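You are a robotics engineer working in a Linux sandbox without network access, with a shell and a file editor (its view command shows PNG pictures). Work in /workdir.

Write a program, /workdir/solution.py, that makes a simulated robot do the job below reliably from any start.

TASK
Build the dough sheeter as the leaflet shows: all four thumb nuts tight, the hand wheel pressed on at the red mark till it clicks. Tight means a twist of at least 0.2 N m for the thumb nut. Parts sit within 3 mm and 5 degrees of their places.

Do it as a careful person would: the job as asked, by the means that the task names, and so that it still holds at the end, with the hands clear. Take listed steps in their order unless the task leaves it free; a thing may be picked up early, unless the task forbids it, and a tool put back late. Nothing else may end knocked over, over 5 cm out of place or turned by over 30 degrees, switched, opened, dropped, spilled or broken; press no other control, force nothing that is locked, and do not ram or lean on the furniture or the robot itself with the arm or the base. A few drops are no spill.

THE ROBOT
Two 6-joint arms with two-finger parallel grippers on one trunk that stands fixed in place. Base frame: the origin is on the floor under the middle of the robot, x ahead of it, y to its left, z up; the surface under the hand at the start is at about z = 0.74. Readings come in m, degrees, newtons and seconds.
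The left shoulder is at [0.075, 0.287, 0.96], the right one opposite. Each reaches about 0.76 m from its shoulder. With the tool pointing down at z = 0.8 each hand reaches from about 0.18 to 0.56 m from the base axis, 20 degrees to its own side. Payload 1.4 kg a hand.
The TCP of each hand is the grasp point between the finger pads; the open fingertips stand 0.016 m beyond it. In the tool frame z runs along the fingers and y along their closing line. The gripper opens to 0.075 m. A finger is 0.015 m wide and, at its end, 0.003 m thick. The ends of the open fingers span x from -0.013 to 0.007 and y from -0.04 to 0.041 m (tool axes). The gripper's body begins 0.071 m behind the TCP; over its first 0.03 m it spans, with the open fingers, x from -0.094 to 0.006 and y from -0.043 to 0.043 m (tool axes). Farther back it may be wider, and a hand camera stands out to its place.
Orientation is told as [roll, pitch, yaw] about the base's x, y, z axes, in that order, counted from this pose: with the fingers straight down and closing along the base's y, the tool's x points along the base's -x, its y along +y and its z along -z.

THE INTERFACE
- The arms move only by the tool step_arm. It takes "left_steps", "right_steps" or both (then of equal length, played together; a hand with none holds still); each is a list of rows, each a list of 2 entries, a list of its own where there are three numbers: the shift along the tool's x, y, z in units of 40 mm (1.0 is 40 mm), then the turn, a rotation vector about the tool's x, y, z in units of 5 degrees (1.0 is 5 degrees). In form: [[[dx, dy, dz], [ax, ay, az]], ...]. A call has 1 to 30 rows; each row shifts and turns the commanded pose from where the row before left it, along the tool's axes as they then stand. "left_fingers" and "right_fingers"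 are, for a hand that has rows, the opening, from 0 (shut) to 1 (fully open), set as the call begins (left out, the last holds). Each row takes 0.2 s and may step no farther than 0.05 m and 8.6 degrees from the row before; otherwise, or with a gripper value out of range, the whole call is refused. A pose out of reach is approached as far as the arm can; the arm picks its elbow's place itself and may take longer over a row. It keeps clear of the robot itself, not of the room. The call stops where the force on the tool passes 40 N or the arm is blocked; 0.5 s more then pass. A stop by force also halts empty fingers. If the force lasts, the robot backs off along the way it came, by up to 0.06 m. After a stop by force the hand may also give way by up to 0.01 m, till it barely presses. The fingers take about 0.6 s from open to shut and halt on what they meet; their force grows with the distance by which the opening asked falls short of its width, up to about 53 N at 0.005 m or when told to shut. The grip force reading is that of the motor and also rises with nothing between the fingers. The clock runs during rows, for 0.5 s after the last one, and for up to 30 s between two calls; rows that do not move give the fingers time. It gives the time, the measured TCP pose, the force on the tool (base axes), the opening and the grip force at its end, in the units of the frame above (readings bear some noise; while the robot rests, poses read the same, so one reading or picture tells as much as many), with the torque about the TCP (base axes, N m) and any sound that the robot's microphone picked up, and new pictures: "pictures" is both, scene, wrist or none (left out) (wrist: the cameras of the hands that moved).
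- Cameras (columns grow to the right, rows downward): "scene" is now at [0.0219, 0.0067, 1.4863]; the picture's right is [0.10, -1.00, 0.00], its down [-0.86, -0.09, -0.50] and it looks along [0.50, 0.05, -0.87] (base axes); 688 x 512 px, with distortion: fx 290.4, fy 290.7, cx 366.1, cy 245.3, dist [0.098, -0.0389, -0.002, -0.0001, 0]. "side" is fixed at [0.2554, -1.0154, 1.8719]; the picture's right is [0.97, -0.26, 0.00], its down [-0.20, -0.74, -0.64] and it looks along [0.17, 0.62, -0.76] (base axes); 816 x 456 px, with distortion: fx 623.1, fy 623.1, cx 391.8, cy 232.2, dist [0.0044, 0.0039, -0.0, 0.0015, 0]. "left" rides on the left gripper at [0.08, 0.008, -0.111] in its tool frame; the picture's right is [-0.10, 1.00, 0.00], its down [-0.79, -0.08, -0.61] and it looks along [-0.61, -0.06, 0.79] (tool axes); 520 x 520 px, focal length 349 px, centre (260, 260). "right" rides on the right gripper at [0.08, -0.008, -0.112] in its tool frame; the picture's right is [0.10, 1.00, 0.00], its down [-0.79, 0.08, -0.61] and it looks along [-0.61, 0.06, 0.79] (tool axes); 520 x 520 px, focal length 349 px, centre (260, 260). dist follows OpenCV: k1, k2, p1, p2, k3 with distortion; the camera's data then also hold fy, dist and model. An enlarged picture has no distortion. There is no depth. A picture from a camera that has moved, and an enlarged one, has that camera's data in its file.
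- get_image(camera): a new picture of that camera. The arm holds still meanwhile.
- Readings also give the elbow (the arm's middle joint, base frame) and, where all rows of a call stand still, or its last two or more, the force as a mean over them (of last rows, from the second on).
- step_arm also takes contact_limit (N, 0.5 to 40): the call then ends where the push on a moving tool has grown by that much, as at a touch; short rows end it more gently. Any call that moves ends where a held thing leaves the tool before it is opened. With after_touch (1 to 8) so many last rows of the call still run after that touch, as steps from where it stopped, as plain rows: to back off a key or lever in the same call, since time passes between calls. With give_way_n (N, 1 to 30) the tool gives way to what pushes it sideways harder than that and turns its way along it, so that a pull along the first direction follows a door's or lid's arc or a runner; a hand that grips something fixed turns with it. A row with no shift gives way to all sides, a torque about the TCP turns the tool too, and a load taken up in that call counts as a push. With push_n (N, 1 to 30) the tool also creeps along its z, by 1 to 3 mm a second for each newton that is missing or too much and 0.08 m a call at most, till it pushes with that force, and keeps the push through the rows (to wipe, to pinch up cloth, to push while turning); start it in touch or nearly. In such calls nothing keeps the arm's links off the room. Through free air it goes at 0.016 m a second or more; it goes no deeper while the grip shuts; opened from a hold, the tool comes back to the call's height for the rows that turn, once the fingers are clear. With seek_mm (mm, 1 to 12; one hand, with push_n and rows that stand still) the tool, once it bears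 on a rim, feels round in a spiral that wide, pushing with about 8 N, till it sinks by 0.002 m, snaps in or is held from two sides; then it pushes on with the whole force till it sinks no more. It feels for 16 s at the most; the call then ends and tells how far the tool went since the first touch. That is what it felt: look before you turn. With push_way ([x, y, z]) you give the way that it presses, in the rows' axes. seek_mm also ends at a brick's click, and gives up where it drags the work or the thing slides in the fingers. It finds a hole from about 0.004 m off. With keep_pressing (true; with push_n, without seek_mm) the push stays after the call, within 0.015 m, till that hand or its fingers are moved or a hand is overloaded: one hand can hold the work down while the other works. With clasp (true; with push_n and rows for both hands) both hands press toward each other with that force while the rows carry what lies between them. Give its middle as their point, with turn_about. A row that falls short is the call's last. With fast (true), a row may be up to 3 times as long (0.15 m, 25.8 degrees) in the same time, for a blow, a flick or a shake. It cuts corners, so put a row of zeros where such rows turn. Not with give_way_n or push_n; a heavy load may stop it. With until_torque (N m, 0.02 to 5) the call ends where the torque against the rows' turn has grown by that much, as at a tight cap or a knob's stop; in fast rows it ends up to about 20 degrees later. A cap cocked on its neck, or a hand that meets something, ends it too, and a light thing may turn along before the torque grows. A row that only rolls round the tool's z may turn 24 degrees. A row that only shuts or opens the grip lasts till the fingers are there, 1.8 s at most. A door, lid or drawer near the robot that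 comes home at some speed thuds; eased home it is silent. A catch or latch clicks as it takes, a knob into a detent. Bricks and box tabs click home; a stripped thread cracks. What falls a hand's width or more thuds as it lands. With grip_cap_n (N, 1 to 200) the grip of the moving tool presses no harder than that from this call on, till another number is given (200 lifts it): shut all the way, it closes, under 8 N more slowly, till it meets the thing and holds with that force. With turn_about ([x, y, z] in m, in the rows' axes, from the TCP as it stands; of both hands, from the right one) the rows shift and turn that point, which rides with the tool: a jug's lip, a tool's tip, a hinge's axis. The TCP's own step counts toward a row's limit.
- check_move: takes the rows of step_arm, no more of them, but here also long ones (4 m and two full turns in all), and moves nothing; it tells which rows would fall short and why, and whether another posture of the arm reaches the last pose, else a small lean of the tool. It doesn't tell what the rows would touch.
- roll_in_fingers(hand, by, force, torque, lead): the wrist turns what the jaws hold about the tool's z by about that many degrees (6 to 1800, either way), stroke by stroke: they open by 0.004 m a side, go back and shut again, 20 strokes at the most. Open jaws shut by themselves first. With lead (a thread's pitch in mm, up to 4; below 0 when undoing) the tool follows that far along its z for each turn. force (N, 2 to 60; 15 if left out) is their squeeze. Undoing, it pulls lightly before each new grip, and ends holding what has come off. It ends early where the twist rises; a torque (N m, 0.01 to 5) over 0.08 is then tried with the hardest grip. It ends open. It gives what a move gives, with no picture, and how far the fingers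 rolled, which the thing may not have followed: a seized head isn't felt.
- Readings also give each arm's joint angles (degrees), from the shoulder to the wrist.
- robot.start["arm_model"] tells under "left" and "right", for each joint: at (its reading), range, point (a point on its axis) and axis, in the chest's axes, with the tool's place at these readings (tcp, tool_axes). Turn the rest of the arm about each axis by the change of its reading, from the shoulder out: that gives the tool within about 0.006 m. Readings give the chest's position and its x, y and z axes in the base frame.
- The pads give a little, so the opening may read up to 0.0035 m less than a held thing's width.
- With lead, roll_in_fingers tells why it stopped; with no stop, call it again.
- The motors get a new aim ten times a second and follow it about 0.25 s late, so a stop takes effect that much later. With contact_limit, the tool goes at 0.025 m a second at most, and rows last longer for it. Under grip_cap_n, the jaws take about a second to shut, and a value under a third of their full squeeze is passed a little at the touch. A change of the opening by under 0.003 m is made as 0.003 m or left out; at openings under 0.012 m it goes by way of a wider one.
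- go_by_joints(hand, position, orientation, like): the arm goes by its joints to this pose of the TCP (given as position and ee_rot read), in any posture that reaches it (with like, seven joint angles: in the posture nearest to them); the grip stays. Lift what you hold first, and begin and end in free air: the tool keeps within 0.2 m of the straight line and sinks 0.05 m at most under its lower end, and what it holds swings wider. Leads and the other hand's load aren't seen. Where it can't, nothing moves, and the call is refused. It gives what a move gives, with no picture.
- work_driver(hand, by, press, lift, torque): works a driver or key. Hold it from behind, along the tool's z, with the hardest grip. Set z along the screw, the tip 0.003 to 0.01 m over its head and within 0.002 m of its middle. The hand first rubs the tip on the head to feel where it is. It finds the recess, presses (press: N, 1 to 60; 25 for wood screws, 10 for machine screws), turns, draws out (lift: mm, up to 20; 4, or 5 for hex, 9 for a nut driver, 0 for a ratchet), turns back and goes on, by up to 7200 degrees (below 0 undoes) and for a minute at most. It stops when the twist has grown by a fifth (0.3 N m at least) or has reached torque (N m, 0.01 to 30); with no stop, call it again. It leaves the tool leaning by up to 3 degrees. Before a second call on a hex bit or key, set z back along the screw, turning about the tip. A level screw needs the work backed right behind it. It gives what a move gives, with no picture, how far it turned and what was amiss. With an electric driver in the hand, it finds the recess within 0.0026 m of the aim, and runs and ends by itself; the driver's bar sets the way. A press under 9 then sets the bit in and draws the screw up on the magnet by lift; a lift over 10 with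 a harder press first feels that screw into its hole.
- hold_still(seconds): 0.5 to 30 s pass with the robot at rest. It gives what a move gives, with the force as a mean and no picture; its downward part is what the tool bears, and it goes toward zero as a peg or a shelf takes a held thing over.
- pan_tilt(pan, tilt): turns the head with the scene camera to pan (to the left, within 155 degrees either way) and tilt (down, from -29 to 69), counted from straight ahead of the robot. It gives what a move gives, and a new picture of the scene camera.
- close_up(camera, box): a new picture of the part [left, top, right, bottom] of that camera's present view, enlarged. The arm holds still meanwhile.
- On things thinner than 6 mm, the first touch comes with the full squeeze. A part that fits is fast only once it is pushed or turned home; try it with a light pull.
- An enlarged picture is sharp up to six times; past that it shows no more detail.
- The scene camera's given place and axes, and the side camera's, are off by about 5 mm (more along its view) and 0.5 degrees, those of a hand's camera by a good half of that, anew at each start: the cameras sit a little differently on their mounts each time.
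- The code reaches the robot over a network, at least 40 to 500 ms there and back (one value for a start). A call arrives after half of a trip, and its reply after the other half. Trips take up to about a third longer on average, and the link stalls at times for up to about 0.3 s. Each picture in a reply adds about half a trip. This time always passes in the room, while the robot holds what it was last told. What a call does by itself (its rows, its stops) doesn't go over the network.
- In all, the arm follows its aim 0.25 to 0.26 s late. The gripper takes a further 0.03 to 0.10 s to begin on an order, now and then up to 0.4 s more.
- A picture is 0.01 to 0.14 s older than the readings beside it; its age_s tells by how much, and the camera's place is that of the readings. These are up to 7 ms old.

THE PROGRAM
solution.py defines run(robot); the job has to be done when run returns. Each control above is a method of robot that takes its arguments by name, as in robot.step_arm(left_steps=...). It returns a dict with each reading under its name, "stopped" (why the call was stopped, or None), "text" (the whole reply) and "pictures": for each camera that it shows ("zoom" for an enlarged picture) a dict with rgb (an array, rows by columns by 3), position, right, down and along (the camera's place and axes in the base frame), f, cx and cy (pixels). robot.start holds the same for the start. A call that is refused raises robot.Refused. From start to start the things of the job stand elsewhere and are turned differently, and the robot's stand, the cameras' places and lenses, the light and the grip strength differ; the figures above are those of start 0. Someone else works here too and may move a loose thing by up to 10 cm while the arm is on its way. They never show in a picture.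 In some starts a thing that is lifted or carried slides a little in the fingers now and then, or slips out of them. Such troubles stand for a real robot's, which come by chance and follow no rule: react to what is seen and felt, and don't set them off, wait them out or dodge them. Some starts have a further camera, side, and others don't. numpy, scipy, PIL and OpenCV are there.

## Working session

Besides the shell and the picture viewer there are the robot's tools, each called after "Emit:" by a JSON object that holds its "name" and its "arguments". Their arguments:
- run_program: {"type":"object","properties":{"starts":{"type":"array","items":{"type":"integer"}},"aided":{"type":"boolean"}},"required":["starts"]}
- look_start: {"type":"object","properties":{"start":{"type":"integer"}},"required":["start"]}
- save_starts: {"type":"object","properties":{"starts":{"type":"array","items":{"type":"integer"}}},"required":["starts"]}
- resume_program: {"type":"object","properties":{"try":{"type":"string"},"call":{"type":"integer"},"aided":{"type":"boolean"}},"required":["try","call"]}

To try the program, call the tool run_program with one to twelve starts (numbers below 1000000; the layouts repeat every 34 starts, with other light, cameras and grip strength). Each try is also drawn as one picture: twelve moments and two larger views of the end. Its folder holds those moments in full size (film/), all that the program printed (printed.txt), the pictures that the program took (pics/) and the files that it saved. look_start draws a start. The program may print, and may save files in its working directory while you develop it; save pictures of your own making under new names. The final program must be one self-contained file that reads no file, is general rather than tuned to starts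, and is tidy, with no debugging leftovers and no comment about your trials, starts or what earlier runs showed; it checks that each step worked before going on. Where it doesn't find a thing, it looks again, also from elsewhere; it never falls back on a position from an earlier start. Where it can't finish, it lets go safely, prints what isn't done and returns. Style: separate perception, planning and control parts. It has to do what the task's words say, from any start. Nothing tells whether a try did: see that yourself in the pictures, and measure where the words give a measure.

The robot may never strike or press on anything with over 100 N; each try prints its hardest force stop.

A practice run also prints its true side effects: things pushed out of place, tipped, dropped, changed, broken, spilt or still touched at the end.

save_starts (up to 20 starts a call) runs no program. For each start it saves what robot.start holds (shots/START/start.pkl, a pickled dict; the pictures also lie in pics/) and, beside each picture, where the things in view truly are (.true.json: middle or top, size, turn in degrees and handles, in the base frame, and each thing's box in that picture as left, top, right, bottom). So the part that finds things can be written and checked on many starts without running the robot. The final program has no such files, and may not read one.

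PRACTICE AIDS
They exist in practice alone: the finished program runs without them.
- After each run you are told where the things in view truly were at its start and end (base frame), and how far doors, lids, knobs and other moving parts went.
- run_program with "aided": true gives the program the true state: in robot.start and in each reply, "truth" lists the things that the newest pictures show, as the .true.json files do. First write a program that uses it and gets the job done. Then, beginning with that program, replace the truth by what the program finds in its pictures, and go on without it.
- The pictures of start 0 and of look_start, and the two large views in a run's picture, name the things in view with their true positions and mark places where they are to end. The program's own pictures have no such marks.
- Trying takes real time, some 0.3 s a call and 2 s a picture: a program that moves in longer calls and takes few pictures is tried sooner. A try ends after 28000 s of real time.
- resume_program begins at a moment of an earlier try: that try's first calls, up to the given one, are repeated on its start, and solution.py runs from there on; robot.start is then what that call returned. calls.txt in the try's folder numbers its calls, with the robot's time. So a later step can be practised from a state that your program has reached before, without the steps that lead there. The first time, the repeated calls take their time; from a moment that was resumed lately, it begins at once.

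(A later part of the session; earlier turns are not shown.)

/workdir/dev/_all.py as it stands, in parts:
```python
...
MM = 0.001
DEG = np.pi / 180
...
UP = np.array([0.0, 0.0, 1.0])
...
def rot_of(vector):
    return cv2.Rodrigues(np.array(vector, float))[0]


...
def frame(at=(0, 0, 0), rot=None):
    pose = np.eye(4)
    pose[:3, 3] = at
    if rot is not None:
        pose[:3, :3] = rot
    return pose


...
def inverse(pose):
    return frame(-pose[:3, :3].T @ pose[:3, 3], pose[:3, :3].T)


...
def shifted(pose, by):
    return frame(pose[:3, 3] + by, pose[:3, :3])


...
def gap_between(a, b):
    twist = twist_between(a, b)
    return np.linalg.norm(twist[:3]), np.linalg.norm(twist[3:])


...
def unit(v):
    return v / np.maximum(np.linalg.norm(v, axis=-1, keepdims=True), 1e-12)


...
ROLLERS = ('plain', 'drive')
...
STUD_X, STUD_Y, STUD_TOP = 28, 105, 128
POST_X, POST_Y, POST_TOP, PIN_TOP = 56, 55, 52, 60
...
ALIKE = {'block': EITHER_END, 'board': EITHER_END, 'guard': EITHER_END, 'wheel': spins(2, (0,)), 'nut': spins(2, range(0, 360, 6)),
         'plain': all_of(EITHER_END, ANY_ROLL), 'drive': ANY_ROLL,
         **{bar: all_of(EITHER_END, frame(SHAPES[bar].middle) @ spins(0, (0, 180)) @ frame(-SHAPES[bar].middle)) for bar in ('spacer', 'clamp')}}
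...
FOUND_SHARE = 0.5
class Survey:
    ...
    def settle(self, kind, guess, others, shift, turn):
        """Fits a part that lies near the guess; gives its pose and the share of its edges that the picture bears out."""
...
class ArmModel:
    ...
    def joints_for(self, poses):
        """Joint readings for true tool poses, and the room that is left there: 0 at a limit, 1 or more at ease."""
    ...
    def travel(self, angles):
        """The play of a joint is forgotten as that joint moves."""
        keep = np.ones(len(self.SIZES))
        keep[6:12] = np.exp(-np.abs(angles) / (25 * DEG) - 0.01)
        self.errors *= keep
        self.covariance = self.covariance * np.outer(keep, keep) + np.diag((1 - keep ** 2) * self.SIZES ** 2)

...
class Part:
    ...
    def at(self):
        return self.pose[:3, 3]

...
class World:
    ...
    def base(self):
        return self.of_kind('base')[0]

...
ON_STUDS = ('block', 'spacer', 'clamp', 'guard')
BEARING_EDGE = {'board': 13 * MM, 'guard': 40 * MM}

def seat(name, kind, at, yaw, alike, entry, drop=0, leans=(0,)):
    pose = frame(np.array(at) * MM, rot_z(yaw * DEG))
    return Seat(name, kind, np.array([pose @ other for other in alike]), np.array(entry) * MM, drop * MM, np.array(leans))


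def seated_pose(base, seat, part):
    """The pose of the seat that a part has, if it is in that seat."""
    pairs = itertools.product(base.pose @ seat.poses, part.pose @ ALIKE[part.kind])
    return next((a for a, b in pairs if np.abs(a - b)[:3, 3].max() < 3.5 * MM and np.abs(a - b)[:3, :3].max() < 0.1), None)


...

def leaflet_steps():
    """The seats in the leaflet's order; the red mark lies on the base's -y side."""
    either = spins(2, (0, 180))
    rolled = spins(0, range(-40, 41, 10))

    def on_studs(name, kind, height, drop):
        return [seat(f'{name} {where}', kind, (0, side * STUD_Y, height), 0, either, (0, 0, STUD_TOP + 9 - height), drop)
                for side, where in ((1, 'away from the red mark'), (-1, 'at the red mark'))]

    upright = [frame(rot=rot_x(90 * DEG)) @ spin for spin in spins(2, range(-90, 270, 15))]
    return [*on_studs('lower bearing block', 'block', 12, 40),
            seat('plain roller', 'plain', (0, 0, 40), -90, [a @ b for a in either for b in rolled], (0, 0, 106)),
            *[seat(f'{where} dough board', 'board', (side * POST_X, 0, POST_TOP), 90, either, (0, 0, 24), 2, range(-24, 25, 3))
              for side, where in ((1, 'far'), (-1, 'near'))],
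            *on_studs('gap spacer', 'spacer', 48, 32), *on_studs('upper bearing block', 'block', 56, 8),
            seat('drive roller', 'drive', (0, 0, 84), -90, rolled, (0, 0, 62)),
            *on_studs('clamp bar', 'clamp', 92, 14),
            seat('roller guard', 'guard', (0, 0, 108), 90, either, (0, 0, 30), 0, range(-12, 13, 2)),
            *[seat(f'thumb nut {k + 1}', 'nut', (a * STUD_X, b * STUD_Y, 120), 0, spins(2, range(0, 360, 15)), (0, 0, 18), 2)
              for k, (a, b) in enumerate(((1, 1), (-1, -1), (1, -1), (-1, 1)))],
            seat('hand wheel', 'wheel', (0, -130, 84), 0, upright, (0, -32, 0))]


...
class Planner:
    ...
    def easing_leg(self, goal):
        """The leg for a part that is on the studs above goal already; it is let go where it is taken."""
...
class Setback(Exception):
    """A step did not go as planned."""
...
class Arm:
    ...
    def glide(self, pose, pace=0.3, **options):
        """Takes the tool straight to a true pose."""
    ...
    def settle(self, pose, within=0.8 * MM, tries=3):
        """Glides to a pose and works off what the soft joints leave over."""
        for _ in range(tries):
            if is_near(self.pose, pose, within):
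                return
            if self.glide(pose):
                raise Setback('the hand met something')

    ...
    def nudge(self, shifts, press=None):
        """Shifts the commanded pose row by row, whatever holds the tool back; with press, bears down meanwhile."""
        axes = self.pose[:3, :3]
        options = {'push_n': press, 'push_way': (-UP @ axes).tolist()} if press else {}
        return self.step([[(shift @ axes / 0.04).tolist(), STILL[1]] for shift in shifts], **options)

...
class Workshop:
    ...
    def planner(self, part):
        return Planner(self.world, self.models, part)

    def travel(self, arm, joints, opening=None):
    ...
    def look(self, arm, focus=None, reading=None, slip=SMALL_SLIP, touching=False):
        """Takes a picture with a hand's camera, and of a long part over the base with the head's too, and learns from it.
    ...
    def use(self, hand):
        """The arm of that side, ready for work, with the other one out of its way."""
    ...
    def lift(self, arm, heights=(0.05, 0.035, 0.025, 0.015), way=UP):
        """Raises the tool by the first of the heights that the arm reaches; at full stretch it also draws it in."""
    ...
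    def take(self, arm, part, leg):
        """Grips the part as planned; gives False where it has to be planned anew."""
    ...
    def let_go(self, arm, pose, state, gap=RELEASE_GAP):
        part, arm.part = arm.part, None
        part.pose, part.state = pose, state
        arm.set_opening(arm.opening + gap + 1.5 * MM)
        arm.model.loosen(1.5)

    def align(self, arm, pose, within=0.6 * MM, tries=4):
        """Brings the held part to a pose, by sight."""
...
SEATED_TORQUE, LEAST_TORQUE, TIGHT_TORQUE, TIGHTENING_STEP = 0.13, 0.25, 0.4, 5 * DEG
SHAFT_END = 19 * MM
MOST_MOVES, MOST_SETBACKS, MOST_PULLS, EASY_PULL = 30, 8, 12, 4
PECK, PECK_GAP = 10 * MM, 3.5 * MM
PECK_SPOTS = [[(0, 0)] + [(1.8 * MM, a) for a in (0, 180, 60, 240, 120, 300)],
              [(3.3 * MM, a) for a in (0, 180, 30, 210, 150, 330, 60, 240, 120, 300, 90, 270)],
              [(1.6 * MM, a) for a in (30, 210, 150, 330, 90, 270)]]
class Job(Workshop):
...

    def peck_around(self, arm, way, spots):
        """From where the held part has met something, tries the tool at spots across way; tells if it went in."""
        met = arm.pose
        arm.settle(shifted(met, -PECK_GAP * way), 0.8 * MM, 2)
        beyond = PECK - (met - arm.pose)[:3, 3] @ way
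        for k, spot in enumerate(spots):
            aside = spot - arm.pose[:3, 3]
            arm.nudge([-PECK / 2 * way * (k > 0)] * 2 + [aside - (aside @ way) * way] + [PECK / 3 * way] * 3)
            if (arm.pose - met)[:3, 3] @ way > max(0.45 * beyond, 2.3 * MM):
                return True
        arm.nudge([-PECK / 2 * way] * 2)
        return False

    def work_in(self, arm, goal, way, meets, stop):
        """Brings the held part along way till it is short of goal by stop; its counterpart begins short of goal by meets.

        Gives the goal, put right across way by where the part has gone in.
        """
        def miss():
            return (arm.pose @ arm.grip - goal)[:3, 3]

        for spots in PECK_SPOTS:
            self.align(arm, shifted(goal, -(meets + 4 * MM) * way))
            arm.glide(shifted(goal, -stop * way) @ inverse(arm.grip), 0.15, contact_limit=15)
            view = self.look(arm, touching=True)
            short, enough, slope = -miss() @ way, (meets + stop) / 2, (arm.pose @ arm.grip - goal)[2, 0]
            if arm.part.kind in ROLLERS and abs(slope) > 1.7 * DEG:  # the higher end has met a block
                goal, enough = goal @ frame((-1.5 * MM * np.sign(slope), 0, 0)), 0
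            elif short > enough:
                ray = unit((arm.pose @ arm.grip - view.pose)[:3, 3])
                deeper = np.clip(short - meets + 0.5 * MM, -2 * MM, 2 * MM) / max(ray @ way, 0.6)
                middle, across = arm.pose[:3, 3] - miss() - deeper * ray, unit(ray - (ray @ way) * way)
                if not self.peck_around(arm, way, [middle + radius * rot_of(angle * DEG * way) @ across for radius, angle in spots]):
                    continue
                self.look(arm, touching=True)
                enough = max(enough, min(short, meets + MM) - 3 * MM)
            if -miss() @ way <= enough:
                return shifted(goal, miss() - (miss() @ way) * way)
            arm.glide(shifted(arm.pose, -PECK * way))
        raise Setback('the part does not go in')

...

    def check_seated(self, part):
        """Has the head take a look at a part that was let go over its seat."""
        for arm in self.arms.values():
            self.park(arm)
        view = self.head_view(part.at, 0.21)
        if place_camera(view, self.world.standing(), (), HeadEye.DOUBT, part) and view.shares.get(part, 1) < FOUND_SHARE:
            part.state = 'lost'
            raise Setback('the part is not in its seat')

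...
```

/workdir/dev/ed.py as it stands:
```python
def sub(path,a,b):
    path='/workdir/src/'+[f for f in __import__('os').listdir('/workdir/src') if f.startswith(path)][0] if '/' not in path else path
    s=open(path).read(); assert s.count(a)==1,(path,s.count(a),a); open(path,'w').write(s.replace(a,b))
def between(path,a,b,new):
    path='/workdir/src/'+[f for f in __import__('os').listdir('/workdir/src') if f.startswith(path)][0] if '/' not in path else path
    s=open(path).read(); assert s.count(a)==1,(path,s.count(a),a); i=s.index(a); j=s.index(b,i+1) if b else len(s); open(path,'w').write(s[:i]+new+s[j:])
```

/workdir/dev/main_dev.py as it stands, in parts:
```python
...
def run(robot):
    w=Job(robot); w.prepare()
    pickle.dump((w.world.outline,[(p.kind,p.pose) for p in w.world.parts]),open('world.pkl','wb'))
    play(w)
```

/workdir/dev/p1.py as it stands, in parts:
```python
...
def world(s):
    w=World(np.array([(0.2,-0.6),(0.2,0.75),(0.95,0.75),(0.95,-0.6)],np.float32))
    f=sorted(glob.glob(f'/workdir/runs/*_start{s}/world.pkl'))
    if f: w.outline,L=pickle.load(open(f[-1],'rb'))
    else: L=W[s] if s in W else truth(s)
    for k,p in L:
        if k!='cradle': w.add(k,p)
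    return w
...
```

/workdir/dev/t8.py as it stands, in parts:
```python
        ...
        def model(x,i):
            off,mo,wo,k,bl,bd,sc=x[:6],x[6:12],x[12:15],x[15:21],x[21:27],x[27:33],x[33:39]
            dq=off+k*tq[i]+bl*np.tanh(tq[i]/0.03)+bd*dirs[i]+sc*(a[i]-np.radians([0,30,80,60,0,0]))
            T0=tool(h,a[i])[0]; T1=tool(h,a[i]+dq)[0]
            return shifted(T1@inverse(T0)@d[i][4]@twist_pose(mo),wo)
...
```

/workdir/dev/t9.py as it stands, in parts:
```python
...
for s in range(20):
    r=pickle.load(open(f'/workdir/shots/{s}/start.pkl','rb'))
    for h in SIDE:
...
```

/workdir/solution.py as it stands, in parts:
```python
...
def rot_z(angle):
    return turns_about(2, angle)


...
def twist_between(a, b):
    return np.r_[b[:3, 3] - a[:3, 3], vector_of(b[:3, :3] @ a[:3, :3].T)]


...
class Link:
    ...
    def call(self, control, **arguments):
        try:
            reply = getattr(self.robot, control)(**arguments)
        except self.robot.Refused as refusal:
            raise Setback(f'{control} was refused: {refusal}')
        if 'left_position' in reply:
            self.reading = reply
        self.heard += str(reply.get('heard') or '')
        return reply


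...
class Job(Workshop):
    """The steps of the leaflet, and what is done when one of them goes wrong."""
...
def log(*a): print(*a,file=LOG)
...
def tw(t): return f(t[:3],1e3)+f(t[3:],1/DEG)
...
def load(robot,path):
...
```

View /tmp/a.png

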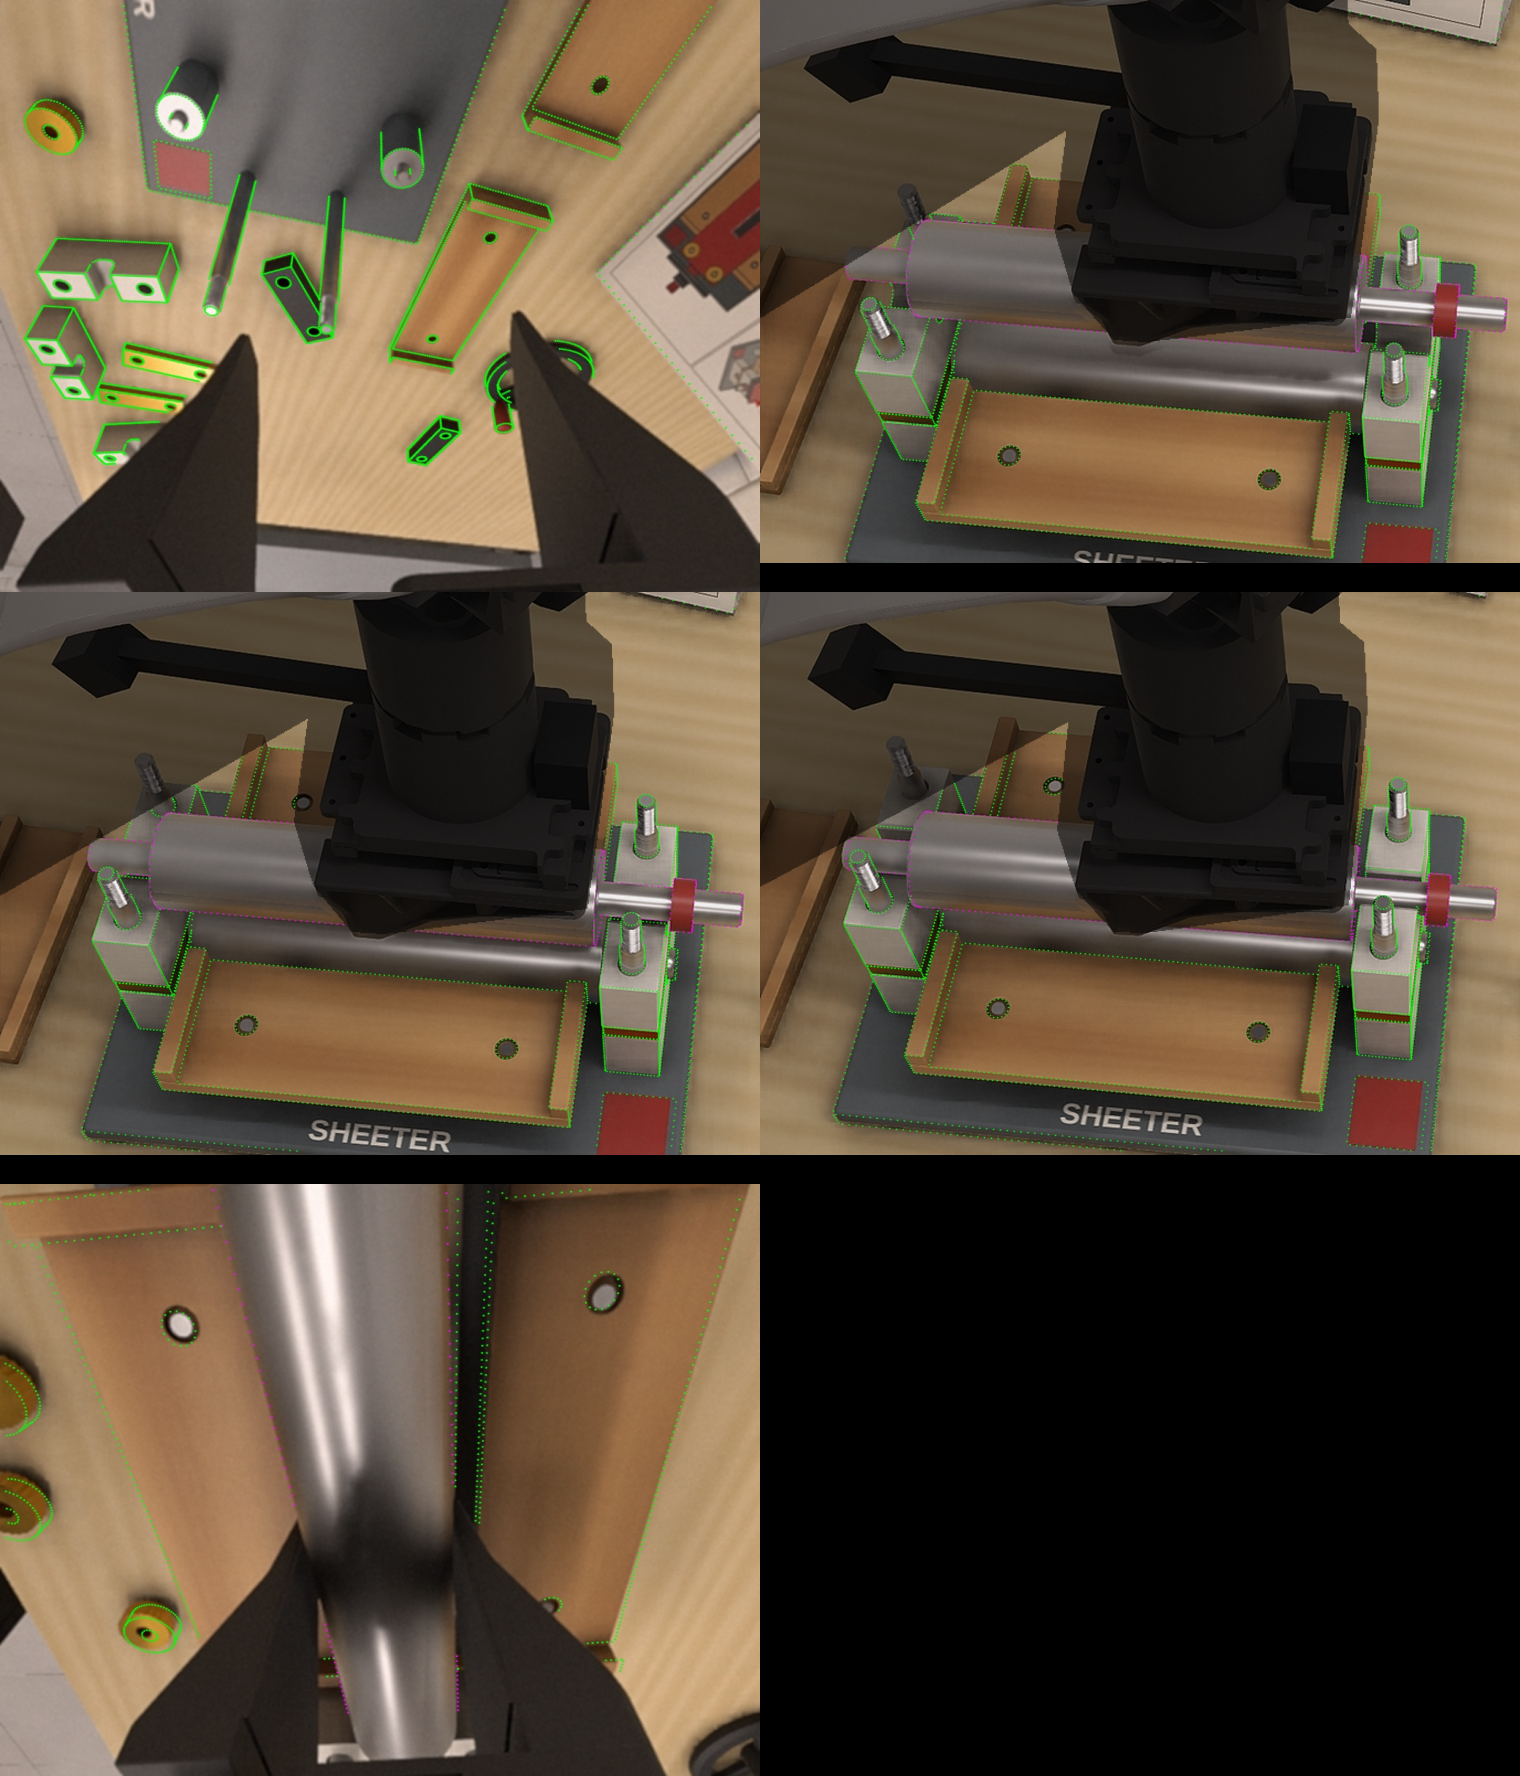

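```bash
cd /workdir; sed -n 1018,1062p runs/039_start15/log.txt | cut -c1-200; echo ....;  sed -n 1105,1124p runs/039_start15/log.txt | cut -c1-200; grep -A12 -B4 PECK_AROUND runs/039_start8/log.txt | cut -c1-200
```

```text
  #674 1283s(4) r n1 [425.7 -40.4 891.0] [3.6 -9.2 91.9] F [1 2 7] T [-0.08 0.01 -0.02] w25.8 g52   
     glide [0.2 -0.6 -0.9][0.2 0.0 0.1] left [-0.2 0.3 -0.8][-0.2 0.2 -0.0]
  look188 r ok1 tool[-0.1 0.5 0.2][0.0 -0.0 0.1] grip0.82[0.0 -0.0 -0.0][-0.0 0.0 -0.0] EST-TRUE[115.0 -108.7 133.0] ray[-0.06 0.67 -0.74] B0.75 low: gua0.20 dri0.40
  look189 r ok1 tool[-0.1 0.1 0.0][0.0 -0.0 0.0] grip0.84[0.0 0.0 -0.0][-0.0 0.0 0.0] EST-TRUE[114.9 -108.6 133.0] ray[-0.06 0.67 -0.74] B0.78 low: gua0.18 dri0.48
  #677 1286s(6) r n5 [425.6 -40.2 888.1] [3.4 -9.5 91.9] F [-1 1 20] T [-0.11 0.03 -0.01] w25.8 g51 contact_limit=15  
     glide [0.0 -0.3 -12.2][-0.2 0.2 -0.1] left [0.2 -0.4 -9.4][-0.5 0.4 -0.1]
  look190 r ok1 tool[0.4 0.6 0.8][0.1 -0.1 0.0] grip0.62[0.0 0.0 -0.1][0.0 0.3 0.0] EST-TRUE[115.2 -107.8 131.1] ray[-0.05 0.67 -0.74] B0.76 low: gua0.12 dri0.39
PECK_AROUND right  
  #679 1288s(4) r n1 [425.7 -40.0 888.5] [3.4 -9.5 91.9] F [-2 -2 15] T [-0.02 0.05 0.00] w25.8 g51   
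     glide [0.0 0.0 3.5][0.0 0.0 0.0] left [-0.1 -0.2 3.1][0.0 -0.0 -0.0]
  #680 1289s(2) r n1 [426.0 -40.3 889.0] [3.5 -9.5 91.9] F [-2 1 11] T [-0.02 0.04 -0.02] w25.8 g51   
     glide [-0.1 -0.2 3.1][0.0 -0.0 -0.0] left [-0.4 0.1 2.6][0.0 -0.1 -0.0]
  #681 1291s(5) r n6 [425.4 -40.7 886.9] [2.8 -10.2 92.0] F [-2 2 23] T [-0.04 0.10 0.03] w25.8 g50   
  #682 1293s(6) r n6 [425.5 -41.1 886.4] [3.0 -10.4 91.9] F [-2 2 24] T [-0.05 0.07 0.00] w25.8 g51   
  #683 1295s(6) r n6 [426.3 -41.5 886.3] [3.0 -11.4 92.0] F [-2 3 24] T [0.01 0.07 -0.06] w25.8 g51   
  #684 1297s(5) r n6 [426.3 -41.4 886.3] [3.1 -11.5 92.0] F [-1 3 23] T [-0.05 0.06 -0.02] w25.8 g51   
  #685 1299s(5) r n6 [425.4 -42.3 885.5] [2.7 -11.9 92.2] F [-2 3 24] T [0.02 0.09 0.02] w25.8 g52   
  #686 1301s(7) r n6 [426.2 -42.4 885.6] [3.0 -12.1 92.1] F [-1 3 22] T [-0.02 0.06 -0.03] w25.8 g51   
  #687 1303s(5) r n6 [426.0 -41.9 885.8] [2.7 -12.3 92.2] F [-1 1 22] T [0.05 0.10 -0.03] w25.8 g51   
  #688 1304s(3) r n2 [426.3 -41.6 888.2] [2.8 -12.1 92.2] F [-2 1 9] T [0.10 0.01 0.00] w25.8 g50   
  look191 r ok1 tool[-0.3 1.4 0.6][0.2 -0.0 0.1] grip0.70[1.0 0.0 -1.2][-0.1 5.4 0.0] EST-TRUE[115.6 -108.2 132.8] ray[-0.05 0.71 -0.70] B0.77 low: gua0.12
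  #690 1307s(5) r n4 [427.0 -42.0 888.5] [3.3 -13.9 91.7] F [1 2 13] T [-0.03 -0.05 -0.02] w25.8 g51   
     glide [-0.5 -1.2 -0.8][2.2 0.9 -0.5] left [-1.3 -0.6 -1.2][0.5 0.4 -0.2]
  #691 1308s(3) r n1 [426.9 -42.3 888.2] [3.5 -14.2 91.5] F [1 2 14] T [-0.06 -0.04 0.00] w25.8 g50   
     glide [-1.3 -0.6 -1.2][0.5 0.4 -0.2] left [-1.2 -0.2 -0.8][0.2 0.2 -0.1]
  #692 1309s(3) r n1 [426.6 -42.1 887.8] [3.3 -14.6 91.4] F [1 3 15] T [-0.09 -0.04 0.04] w25.8 g50   
     glide [-1.2 -0.2 -0.8][0.2 0.2 -0.1] left [-0.9 -0.3 -0.4][-0.2 0.4 0.1]
  look192 r ok1 tool[0.0 0.4 0.3][0.1 -0.0 0.1] grip0.69[0.0 -0.0 -0.1][0.0 0.4 -0.0] EST-TRUE[115.9 -108.1 132.8] ray[-0.05 0.74 -0.67] B0.76 low: gua0.26
  #694 1310s(4) r n1 [426.1 -42.6 887.6] [3.6 -15.0 91.4] F [-1 0 14] T [0.00 -0.01 0.04] w25.8 g51   
     glide [-1.0 -0.8 -0.8][0.1 0.4 -0.0] left [-0.5 -0.2 -0.5][-0.3 0.1 -0.1]
  #695 1312s(3) r n1 [426.2 -42.5 887.7] [3.5 -15.0 91.4] F [1 2 15] T [-0.03 -0.05 0.02] w25.8 g51   
     glide [-0.5 -0.2 -0.5][-0.3 0.1 -0.1] left [-0.6 -0.3 -0.6][-0.3 0.2 -0.1]
  #696 1313s(2) r n1 [426.0 -42.9 887.7] [3.8 -14.8 91.3] F [-0 2 14] T [0.00 -0.10 0.03] w25.8 g51   
     glide [-0.6 -0.3 -0.6][-0.3 0.2 -0.1] left [-0.4 0.1 -0.5][-0.1 -0.1 -0.0]
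  look193 r ok1 tool[0.5 0.3 0.6][0.1 -0.1 0.0] grip0.70[0.1 -0.0 -0.0][0.0 0.4 -0.0] EST-TRUE[115.8 -108.7 133.1] ray[-0.06 0.74 -0.67] B0.76 low: gua0.31
  #698 1314s(4) r n1 [425.9 -43.0 887.6] [3.6 -14.9 91.3] F [0 2 17] T [-0.05 -0.06 -0.01] w25.8 g51   
     glide [-0.9 -0.2 -1.1][0.2 0.1 -0.1] left [-0.8 -0.1 -1.0][0.1 0.2 -0.0]
  #699 1316s(4) r n1 [425.8 -42.8 887.3] [3.4 -15.0 91.4] F [1 2 18] T [-0.05 -0.05 0.02] w25.8 g51   
     glide [-0.8 -0.1 -1.0][0.1 0.2 -0.0] left [-0.6 -0.2 -0.7][-0.0 0.4 -0.1]
  #700 1316s(4) r n1 [425.7 -43.1 887.2] [3.8 -15.2 91.2] F [1 2 16] T [-0.04 -0.07 0.02] w25.8 g51   
     glide [-0.6 -0.2 -0.7][-0.0 0.4 -0.1] left [-0.5 0.1 -0.5][-0.2 0.0 0.0]
  look194 r ok1 tool[0.3 0.4 0.4][0.1 -0.1 0.0] grip0.69[0.0 0.0 -0.1][0.0 0.4 -0.0] EST-TRUE[115.7 -108.6 133.1] ray[-0.06 0.75 -0.66] B0.76 low: gua0.32 dri0.47
  #702 1318s(4) r n1 [425.8 -42.9 886.7] [3.6 -15.3 91.2] F [-0 3 20] T [-0.05 -0.02 -0.02] w25.8 g51   
     glide [-0.8 -0.3 -1.1][0.1 0.1 -0.0] left [-0.9 -0.4 -0.6][0.0 0.3 0.0]
  #703 1319s(4) r n1 [425.6 -42.9 886.4] [4.0 -15.2 91.1] F [-0 1 21] T [0.00 -0.12 0.02] w25.8 g51   
....
     glide [-1.3 0.6 -0.4][0.2 0.1 -0.0] left [-0.1 -0.7 0.6][-0.1 0.2 -0.2]
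  #731 1355s(3) r n1 [421.7 -43.9 878.9] [4.5 -22.5 90.6] F [2 1 26] T [-0.06 -0.15 0.01] w25.8 g51   
     glide [-0.1 -0.7 0.6][-0.1 0.2 -0.2] left [-0.1 -0.5 0.3][-0.1 0.3 -0.1]
  #732 1357s(5) r n4 [420.9 -44.2 876.0] [4.8 -23.3 90.3] F [0 -2 37] T [-0.06 -0.22 0.02] w25.8 g51 contact_limit=15  
     glide [-0.1 -0.5 -10.9][-0.1 0.3 -0.1] left [0.8 -0.0 -7.8][-0.9 -0.1 0.1]
  look201 r ok1 tool[1.5 0.8 2.1][0.3 -0.3 -0.0] grip0.77[0.0 0.0 -0.2][0.0 0.6 -0.0] EST-TRUE[115.5 -108.0 130.8] ray[-0.06 0.84 -0.53] B0.64 low: bas0.45 gua0.25 boa0.24
PECK_AROUND right  
  #734 1359s(5) r n1 [421.2 -44.0 876.5] [4.8 -23.2 90.3] F [0 -3 31] T [-0.01 -0.21 -0.02] w25.8 g51   
     glide [0.0 0.0 3.5][0.0 0.0 0.0] left [-0.2 -0.2 3.1][0.1 -0.0 0.0]
  #735 1360s(4) r n1 [421.2 -44.0 877.2] [5.1 -23.0 90.2] F [-2 -2 27] T [0.01 -0.32 -0.01] w25.8 g51   
     glide [-0.2 -0.2 3.1][0.1 -0.0 0.0] left [-0.0 -0.0 2.8][0.3 -0.3 -0.0]
  #736 1362s(7) r n6 [426.8 -39.0 884.9] [3.2 -25.3 90.9] F [-1 -2 13] T [-0.05 -0.04 0.01] w25.8 g51  stopped in row 6 (right hand): the force on the tool passed its limit at 42 N (the readings are f
  #737 1364s(6) r n6 [421.4 -49.0 886.0] [3.1 -25.3 91.1] F [-0 0 13] T [-0.04 -0.13 -0.01] w25.8 g51   {'stops so far': '1, the hardest at 42 N'}
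  #738 1366s(6) r n6 [418.1 -51.1 886.3] [4.0 -24.6 90.6] F [-1 -2 16] T [-0.03 -0.28 0.02] w25.8 g51   {'stops so far': '1, the hardest at 42 N'}
  #739 1368s(7) r n6 [418.5 -48.0 886.6] [4.7 -24.1 90.2] F [-2 -1 18] T [-0.06 -0.27 0.03] w25.8 g51   {'stops so far': '1, the hardest at 42 N'}
  #740 1370s(6) r n6 [422.7 -46.5 886.2] [5.1 -23.9 89.9] F [-2 -3 17] T [-0.06 -0.27 -0.02] w25.8 g51   {'stops so far': '1, the hardest at 42 N'}
  #741 1372s(6) r n6 [422.4 -46.0 886.0] [4.4 -24.1 90.2] F [-3 -1 16] T [-0.03 -0.25 -0.04] w25.8 g51   {'stops so far': '1, the hardest at 42 N'}
  #742 1373s(4) r n2 [422.1 -46.6 887.3] [5.0 -23.8 90.0] F [-1 -1 -0] T [0.02 -0.01 0.02] w25.8 g51   {'stops so far': '1, the hardest at 42 N'}
SETBACK in lower_onto the part does not go in
WITHDRAW
  #489 784s(4) l n5 [437.5 36.7 891.1] [1.2 -11.0 -95.6] F [-2 1 10] T [-0.29 0.06 0.00] w15.7 g55 contact_limit=15  
     glide [0.2 0.2 -16.0][0.2 0.1 0.2] left [0.5 -1.0 -7.7][0.2 0.2 0.2]
     head [0.3 0.1 0.2][0.0 -0.1 -0.0] free [0.5 0.1 0.5] along -0.2 share 0.88 hand B0.88 c-0.4
  look150 l ok2 tool[0.2 -0.4 1.3][-0.2 -0.1 -0.2] grip0.90[-0.0 -0.0 -0.0][0.1 -0.0 0.0] EST-TRUE[9.9 -3.6 -2.4] ray[-0.07 -0.69 -0.72] tilt1 B0.89 low: 
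PECK_AROUND left  
  #492 786s(5) l n1 [437.3 36.1 890.5] [0.7 -11.3 -95.5] F [-2 3 1] T [-0.37 0.11 -0.05] w15.7 g56   
     glide [0.0 0.0 3.5][0.0 0.0 0.0] left [0.3 0.6 4.1][0.3 -0.5 -0.0]
  #493 787s(2) l n1 [439.1 36.2 893.7] [1.3 -10.7 -95.7] F [-1 1 -2] T [0.01 0.02 0.01] w15.7 g55   
     glide [0.3 0.6 4.1][0.3 -0.5 -0.0] left [-1.5 0.6 0.9][-0.3 0.1 0.1]
  #494 789s(5) l n6 [437.2 36.4 886.2] [1.3 -10.7 -95.4] F [2 2 7] T [-0.58 0.15 0.03] w15.7 g55   
     head [0.6 1.1 0.5][0.0 -0.1 0.5] free [1.0 1.2 0.2] along 0.4 share 0.86 hand B0.91 c-0.3
  look151 l ok2 tool[0.6 1.2 0.0][0.2 -0.1 0.6] grip0.86[-1.0 -0.2 0.3][0.2 -3.3 0.2] EST-TRUE[10.0 -3.9 -0.4] ray[-0.06 -0.68 -0.73] tilt4 B0.91 low: 
  #497 792s(7) l n6 [438.1 36.4 873.1] [1.0 -6.7 -95.2] F [-1 2 3] T [-0.05 0.17 0.01] w15.7 g55 contact_limit=15  
     glide [0.1 -1.4 -12.7][3.3 0.2 -0.1] left [-0.9 -1.5 0.4][-0.7 0.3 -0.3]
     head [0.4 -0.1 0.3][0.0 -0.2 -0.1] free [0.5 -0.1 0.3] along 0.0 share 0.84 hand B0.91 c-0.2
  look152 l ok2 tool[-0.0 -0.3 0.0][-0.0 -0.0 -0.3] grip0.83[-0.1 0.0 -0.1][0.2 -0.6 -0.1] EST-TRUE[10.0 -4.3 -0.7] ray[-0.06 -0.63 -0.77] B0.91 low: 
  #500 794s(3) l n1 [438.8 35.5 872.3] [1.2 -6.9 -95.3] F [0 -0 1] T [0.01 -0.01 -0.01] w24.6 g0 f=24.2  
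--
     glide [-0.4 -0.3 -0.9][-0.1 0.2 -0.2] left [0.1 -0.3 0.2][-0.1 -0.2 0.1]
  #731 1264s(2) l n4 [412.8 143.7 886.6] [-0.5 0.0 -5.7] F [2 0 13] T [-0.01 -0.03 -0.02] w25.8 g56 contact_limit=15  
     glide [0.1 -0.3 -11.8][-0.1 -0.2 0.1] left [1.2 -0.2 -6.2][-0.1 0.1 0.2]
  look197 l ok1 tool[0.5 0.3 0.3][-0.0 -0.1 0.1] grip0.81[0.0 0.0 0.0][-0.0 -0.0 0.0] EST-TRUE[9.9 -5.5 -1.5] ray[0.53 -0.08 -0.84] B0.83 low: 
PECK_AROUND left  
  #733 1266s(3) l n1 [412.7 143.8 887.1] [-0.6 0.0 -5.6] F [1 -0 4] T [0.01 -0.03 0.01] w25.8 g55   
     glide [0.0 0.0 3.5][0.0 0.0 0.0] left [0.1 -0.1 3.0][0.1 -0.0 -0.1]
  #734 1266s(2) l n1 [413.1 144.5 887.5] [-0.5 0.1 -5.6] F [2 -0 3] T [-0.01 -0.04 0.01] w25.8 g55   
     glide [0.1 -0.1 3.0][0.1 -0.0 -0.1] left [-0.3 -0.7 2.6][-0.0 -0.1 -0.1]
  #735 1268s(4) l n6 [412.7 143.9 885.6] [-0.5 0.1 -5.7] F [3 0 19] T [-0.01 -0.07 0.00] w25.8 g55   
  #736 1270s(4) l n6 [416.0 143.0 878.6] [-0.3 0.7 -5.8] F [1 -1 4] T [-0.03 -0.05 -0.02] w25.5 g55   
  look198 l ok1 tool[-0.4 0.2 -0.3][0.0 0.1 -0.0] grip0.78[-0.0 -0.0 0.0][0.0 -0.2 0.0] EST-TRUE[10.4 -4.9 -1.8] ray[0.52 -0.08 -0.85] B0.88 low: 
  #738 1272s(3) l n1 [417.4 142.1 877.4] [-0.5 0.2 -5.8] F [1 1 0] T [0.01 -0.01 0.01] w33.6 g0 f=34.0  
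  #739 1274s(1) l n7 [418.0 142.3 925.6] [-0.4 0.2 -5.8] F [-0 -0 0] T [-0.02 0.01 0.00] w33.6 g0   
     glide [0.0 0.0 50.0][0.0 0.0 0.0] left [-0.2 0.2 1.8][-0.1 -0.0 0.0]
  look199 l ok1 tool[0.5 -0.5 -0.7][-0.1 -0.1 -0.0] EST-TRUE[8.5 -5.1 0.0] ray[0.40 -0.06 -0.91] last0.82 B0.89 low: 
SCREW_DOWN nut[422 140 860] thumb nut 4
```

```bash
cd /workdir; cp -r src /tmp/src_v10; cat dev/ed.py; cat > /tmp/e1.py <<'E'
from ed import *
between('j_','    def peck_around','    def check_seated','''    def peck_around(self, arm, way, spots):
        """From where the held part has met something, tries the tool at spots across way; tells if it went in."""
        met = arm.pose
        arm.settle(shifted(met, -PECK_GAP * way), 0.8 * MM, 6)
        for k, spot in enumerate(spots):
            aside = spot - arm.pose[:3, 3]
            arm.nudge([-PECK / 2 * way * (k > 0)] * 2 + [aside - (aside @ way) * way] + [PECK / 3 * way] * 3)
            if (arm.pose - met)[:3, 3] @ way > PECK_SINK:
                return True
        arm.nudge([-PECK / 2 * way] * 2)
        return False

    def work_in(self, arm, goal, way, meets, stop):
        """Brings the held part along way till it is short of goal by stop; its counterpart begins short of goal by meets.

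        Gives the goal, put right across way by where the part has gone in.
        """
        def found_goal():
            miss = (arm.pose @ arm.grip - goal)[:3, 3]
            return shifted(goal, miss - (miss @ way) * way)

        kind = arm.part.kind
        for spots in PECK_SPOTS:
            self.align(arm, shifted(goal, -(meets + 4 * MM) * way))
            for attempt in range(3):
                arm.glide(shifted(found_goal() if attempt else goal, -stop * way) @ inverse(arm.grip), 0.15, contact_limit=15)
                view, pose = self.look(arm, touching=True), arm.pose @ arm.grip
                short, slope = shortfall(kind, pose, goal, way), (pose - goal)[2, 0]
                if short <= (meets + stop) / 2:
                    return goal if kind in ROLLERS else found_goal()
                if kind in ROLLERS and short > BARREL_MEETS - 6 * MM and abs(slope) > 1.7 * DEG:
                    goal = goal @ frame((-1.5 * MM * np.sign(slope), 0, 0))  # away from the block that bears the higher end
                    break
                ray = unit((pose - view.pose)[:3, 3])
                deeper = np.clip(short - meets + 0.5 * MM, -2 * MM, 2 * MM) / max(ray @ way, 0.6)
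                middle, across = (arm.pose - pose + goal)[:3, 3] - deeper * ray, unit(ray - (ray @ way) * way)
                around = [middle + radius * rot_of(angle * DEG * way) @ across for radius, angle in spots]
                if attempt == 2 or not self.peck_around(arm, way, around):
                    break
            arm.settle(shifted(arm.pose, -PECK * way), 3 * MM)
        raise Setback('the part does not go in')

    def lower_onto(self, arm, seat, leg):
        """Lowers the held part onto its studs or pins, or between the blocks and into their notches."""
        top = self.world.base.at[2] + (PIN_TOP if seat.kind == 'board' else STUD_TOP) * MM
        meets = BARREL_MEETS if seat.kind in ROLLERS else top - leg.goal[2, 3] + STUD_X * MM * abs(leg.goal[2, 1]) * (seat.kind == 'guard')
        self.travel(arm, arm.model.joints_for(shifted(leg.goal, seat.entry) @ inverse(arm.grip))[0])
        if seat.entry[2] > meets + 0.02:
            self.look(arm)
            arm.glide(shifted(leg.goal, (meets + 8 * MM) * UP) @ inverse(arm.grip))
        heights = [h for h in (meets - 11 * MM, meets - 45 * MM) if h > leg.drop + 4 * MM and seat.kind != 'guard'] + [leg.drop]
        goal = self.work_in(arm, leg.goal, -UP, meets, heights[0])
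        if seat.kind in ROLLERS:
            goal = self.work_in(arm, goal, -UP, JOURNAL_MEETS, leg.drop)
        for height in heights:
            for _ in range(3):
                if shortfall(seat.kind, arm.pose @ arm.grip, goal, -UP) > height + 4 * MM:
                    self.slide_down(arm, shifted(goal, height * UP))
        self.leave_in(arm, seat, goal)

    def slide_down(self, arm, pose):
        arm.glide(pose @ inverse(arm.grip), 0.15, contact_limit=15)
        self.look(arm, touching=True)

    def leave_in(self, arm, seat, goal):
        """Lets the held part go, in or over its seat, and sees that it is seated."""
        part = arm.part
        self.let_go(arm, min(self.world.base.pose @ seat.poses, key=lambda pose: gap_between(pose, goal)[1]), 'mounted')
        self.lift(arm)
        if self.look(arm, part if part.kind in ROLLERS else None).shares.get(part, 0) < FOUND_SHARE:
            self.check_seated(part)
        seated = seated_pose(self.world.base, seat, part)
        if seated is None:
            part.state = 'lost'
            raise Setback('the part is off its seat')
        if part.kind not in ROLLERS:
            part.pose = seated

    def ease(self, part, seat, goal):
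        """Grips a part that has jammed on its studs and sets it level; one that no hand gets at is left to the nuts."""
        leg = self.planner(part).easing_leg(goal)
        if leg is None:
            part.pose, part.state = goal, 'mounted'
            return
        part.failures.append(leg)
        arm = self.use(leg.hand)
        if self.take(arm, part, leg):
            goal = shifted(goal, (part.pose - goal)[:3, 3] * (1, 1, 0))
            for height in (leg.drop + MM, leg.drop - MM):
                self.slide_down(arm, shifted(goal, height * UP))
            self.leave_in(arm, seat, goal)

''')
sub('j_','''SHAFT_END = 19 * MM
''','''SHAFT_END, BARREL_MEETS, JOURNAL_MEETS = 19 * MM, 28 * MM, 15 * MM
''')
sub('j_','PECK, PECK_GAP = 10 * MM, 3.5 * MM','PECK, PECK_GAP, PECK_SINK = 12 * MM, 3.5 * MM, 2.7 * MM')
between('g_','def seated_pose','def leaflet_steps','''def shortfall(kind, pose, goal, way):
    """How far a part is short of goal along way, at the hole or journal where it is most so."""
    return way @ (goal - pose)[:3, 3] + abs(way @ (goal - pose)[:3, 0]) * HALF_SPAN[kind] * MM


def seated_pose(base, seat, part):
    """The pose of the seat that a part has, if it is in that seat."""
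    def agree(a, b):
        miss = np.abs(a - b)[:3]
        return miss[:, 3].max() < 3.5 * MM and miss[:, :3].max() < 0.1 and miss[:, 0].max() * HALF_SPAN[seat.kind] < 3.5

    return next((a for a, b in itertools.product(base.pose @ seat.poses, part.pose @ ALIKE[part.kind]) if agree(a, b)), None)


def pose_below(base, seat, part):
    """The pose of the seat that a part can slide into, if it has jammed on the studs above it."""
    for pose in base.pose @ seat.poses if seat.kind in ON_STUDS else ():
        miss, room = np.abs(part.pose - pose), seat.entry[2] - 13 * MM
        if miss[:2, 3].max() < 6 * MM and miss[:3, :3].max() < 0.25 and -3 * MM < shortfall(seat.kind, part.pose, pose, -UP) < room:
            return pose
    return None


''')
sub('g_','''BEARING_EDGE = {''','''HALF_SPAN = {'block': STUD_X, 'spacer': STUD_X, 'clamp': STUD_X, 'board': POST_Y, 'guard': STUD_Y, 'plain': STUD_Y, 'drive': STUD_Y,
             'nut': 0, 'wheel': 0}
BEARING_EDGE = {''')
E
cd dev; export OMP_NUM_THREADS=1 PYTHONPATH=.:$PYTHONPATH; python3 /tmp/e1.py; grep -n "FOUND_SHARE =" ../src/*; grep -n -A4 "def is_near" ../src/*; cat build_dev.py build.py mk.sh
```

```text
def sub(path,a,b):
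    path='/workdir/src/'+[f for f in __import__('os').listdir('/workdir/src') if f.startswith(path)][0] if '/' not in path else path
    s=open(path).read(); assert s.count(a)==1,(path,s.count(a),a); open(path,'w').write(s.replace(a,b))
def between(path,a,b,new):
    path='/workdir/src/'+[f for f in __import__('os').listdir('/workdir/src') if f.startswith(path)][0] if '/' not in path else path
    s=open(path).read(); assert s.count(a)==1,(path,s.count(a),a); i=s.index(a); j=s.index(b,i+1) if b else len(s); open(path,'w').write(s[:i]+new+s[j:])
../src/e_survey.py:28:FOUND_SHARE = 0.5
../src/a_geom.py:104:def is_near(a, b, within):
../src/a_geom.py-105-    """Tells if two poses agree within a distance; a difference in height counts half."""
../src/a_geom.py-106-    twist = twist_between(a, b)
../src/a_geom.py-107-    return np.linalg.norm(twist[:3] * (1, 1, 0.5)) < within and np.linalg.norm(twist[3:]) < within / 0.08
../src/a_geom.py-108-
# one file: sources + logging harness
import glob,re
src=''.join(open(f).read() for f in sorted(glob.glob('/workdir/src/*.py')))
core=open('/workdir/dev/core.py').read()
core=core[core.index('np.set_printoptions'):core.index('def truth(s)')]
h=open('/workdir/dev/harness.py').read().replace('from core import *\n','').replace('import core, traceback','import traceback')
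main=open('/workdir/dev/main_dev.py').read(); main=main[main.index('def run'):]
open('/workdir/solution.py','w').write("import os\nos.environ['OMP_NUM_THREADS']=os.environ['OPENBLAS_NUM_THREADS']='1'\nimport pickle,time\n"+src+'\n'+core+'\n'+h+'\n'+main)
import glob
open('/workdir/solution.py','w').write(''.join(open(f).read() for f in sorted(glob.glob('/workdir/src/*.py'))))
#!/bin/bash
# mk.sh RUN CK END : resume script
R=$(ls -d /workdir/runs/$1* | head -1)
cat > /workdir/solution.py <<F
import sys
sys.path.insert(0,'/workdir/dev')
from harness import *
def run(robot):
    play(load(robot,'$R/ck_$2.pkl'),$2,$3)
F
echo $(basename $R) $(grep "CHECKPOINT $2 " $R/log.txt | head -1)
```

```bash
cd /workdir/dev; cat main_dev.py; cp main_dev.py main_dev0.py; python3 - <<'E'
s=open('main_dev.py').read()
i=s.index('def run(robot):')
new='''def run(robot):
    start=int(os.getcwd().split('start')[-1].split('/')[0]) if 'start' in os.getcwd() else -1
    log('START',start,os.getcwd())
    if start%34 in (14,17,3,0):
        rng=np.random.default_rng(start); wi=Job.work_in
        def work_in(self,arm,goal,way,meets,stop):
            k=arm.part.kind; sg=rng.choice([-1,1]); a=rng.uniform(0,6.28)
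            if k in('guard','board'): e=frame((0,sg*1.2*MM,0),rot_z(rng.choice([-1,1])*(0.7 if k=='guard' else 1.3)*DEG))
            elif k in ROLLERS: e=frame((sg*2*MM,0,0)) if stop>0 else np.eye(4)
            elif k=='wheel' or rng.random()<0.5: e=np.eye(4)
            else: e=frame((1.5*MM*np.cos(a),1.5*MM*np.sin(a),0))
            log('STRESS',k,tw(twist_between(np.eye(4),e)))
            return wi(self,arm,goal@e,way,meets,stop)
        Job.work_in=work_in
'''
open('main_dev.py','w').write(s[:i]+new+s[i+len('def run(robot):\n'):])
E
export OMP_NUM_THREADS=1 PYTHONPATH=.:$PYTHONPATH; python3 build_dev.py; tail -32 ../solution.py; python3 -m pyflakes ../solution.py 2>&1 | head
```

```text
import sys
sys.path.insert(0,'/workdir/dev')
from harness import *
def run(robot):
    w=Job(robot); w.prepare()
    pickle.dump((w.world.outline,[(p.kind,p.pose) for p in w.world.parts]),open('world.pkl','wb'))
    play(w)

_survey=Workshop.survey
def survey(self,*a):
    _survey(self,*a); log('WORLD missing',self.world.unseen(),[(p.kind[:3],p.state[0],f(p.at,1e3,0)) for p in self.world.parts if p.state!='mounted'])
Workshop.survey=survey
def play(w,first=0,last=18):
    t0=time.time()
    for i,st in list(enumerate(leaflet_steps()))[first:last]:
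        save(w,i)
        if not w.complete(st): print('FAILED',i,st.name); break
    else: save(w,i+1); print('ALL DONE')
    try: w.withdraw()
    except Setback as e: print('withdraw',e)
    snap(w,'end'); print('calls',N['calls'],'real %.0f s'%(time.time()-t0))

def run(robot):
    start=int(os.getcwd().split('start')[-1].split('/')[0]) if 'start' in os.getcwd() else -1
    log('START',start,os.getcwd())
    if start%34 in (14,17,3,0):
        rng=np.random.default_rng(start); wi=Job.work_in
        def work_in(self,arm,goal,way,meets,stop):
            k=arm.part.kind; sg=rng.choice([-1,1]); a=rng.uniform(0,6.28)
            if k in('guard','board'): e=frame((0,sg*1.2*MM,0),rot_z(rng.choice([-1,1])*(0.7 if k=='guard' else 1.3)*DEG))
            elif k in ROLLERS: e=frame((sg*2*MM,0,0)) if stop>0 else np.eye(4)
            elif k=='wheel' or rng.random()<0.5: e=np.eye(4)
            else: e=frame((1.5*MM*np.cos(a),1.5*MM*np.sin(a),0))
            log('STRESS',k,tw(twist_between(np.eye(4),e)))
            return wi(self,arm,goal@e,way,meets,stop)
        Job.work_in=work_in
    w=Job(robot); w.prepare()
    pickle.dump((w.world.outline,[(p.kind,p.pose) for p in w.world.parts]),open('world.pkl','wb'))
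    play(w)
python3.13: No module named pyflakes
```

```bash
cd /workdir/dev; sed -i "s/if start%34 in (14,17,3,0):/if (start%34 in (14,17,3,0) if start>=0 else any(np.allclose(robot.start['left_position'],p,atol=1e-3) for p in STRESSED)):/; s/default_rng(start)/default_rng(abs(start))/" main_dev.py; python3 - <<'E'
import pickle
P=[list(map(float,pickle.load(open(f'/workdir/shots/{s}/start.pkl','rb'))['left_position'])) for s in (14,17,3,0)]
print(P,[pickle.load(open(f'/workdir/shots/{s}/start.pkl','rb'))['left_position'] for s in (15,6,13,16,12,7)])
s=open('main_dev.py').read().replace('def run(robot):\n','def run(robot):\n    STRESSED=%r\n'%P); open('main_dev.py','w').write(s)
E
python3 build_dev.py; python3 -c "import ast;ast.parse(open('../solution.py').read())"
```

```text
[[0.2917, 0.2652, 1.0229], [0.2971, 0.1532, 1.0231], [0.2967, 0.1527, 1.0234], [0.258, 0.0911, 1.0232]] [[0.2635, 0.0698, 1.0233], [0.2885, 0.1686, 1.023], [0.3016, 0.142, 1.0234], [0.2821, 0.1782, 1.0231], [0.2989, 0.148, 1.0244], [0.2791, 0.1832, 1.0232]]
```

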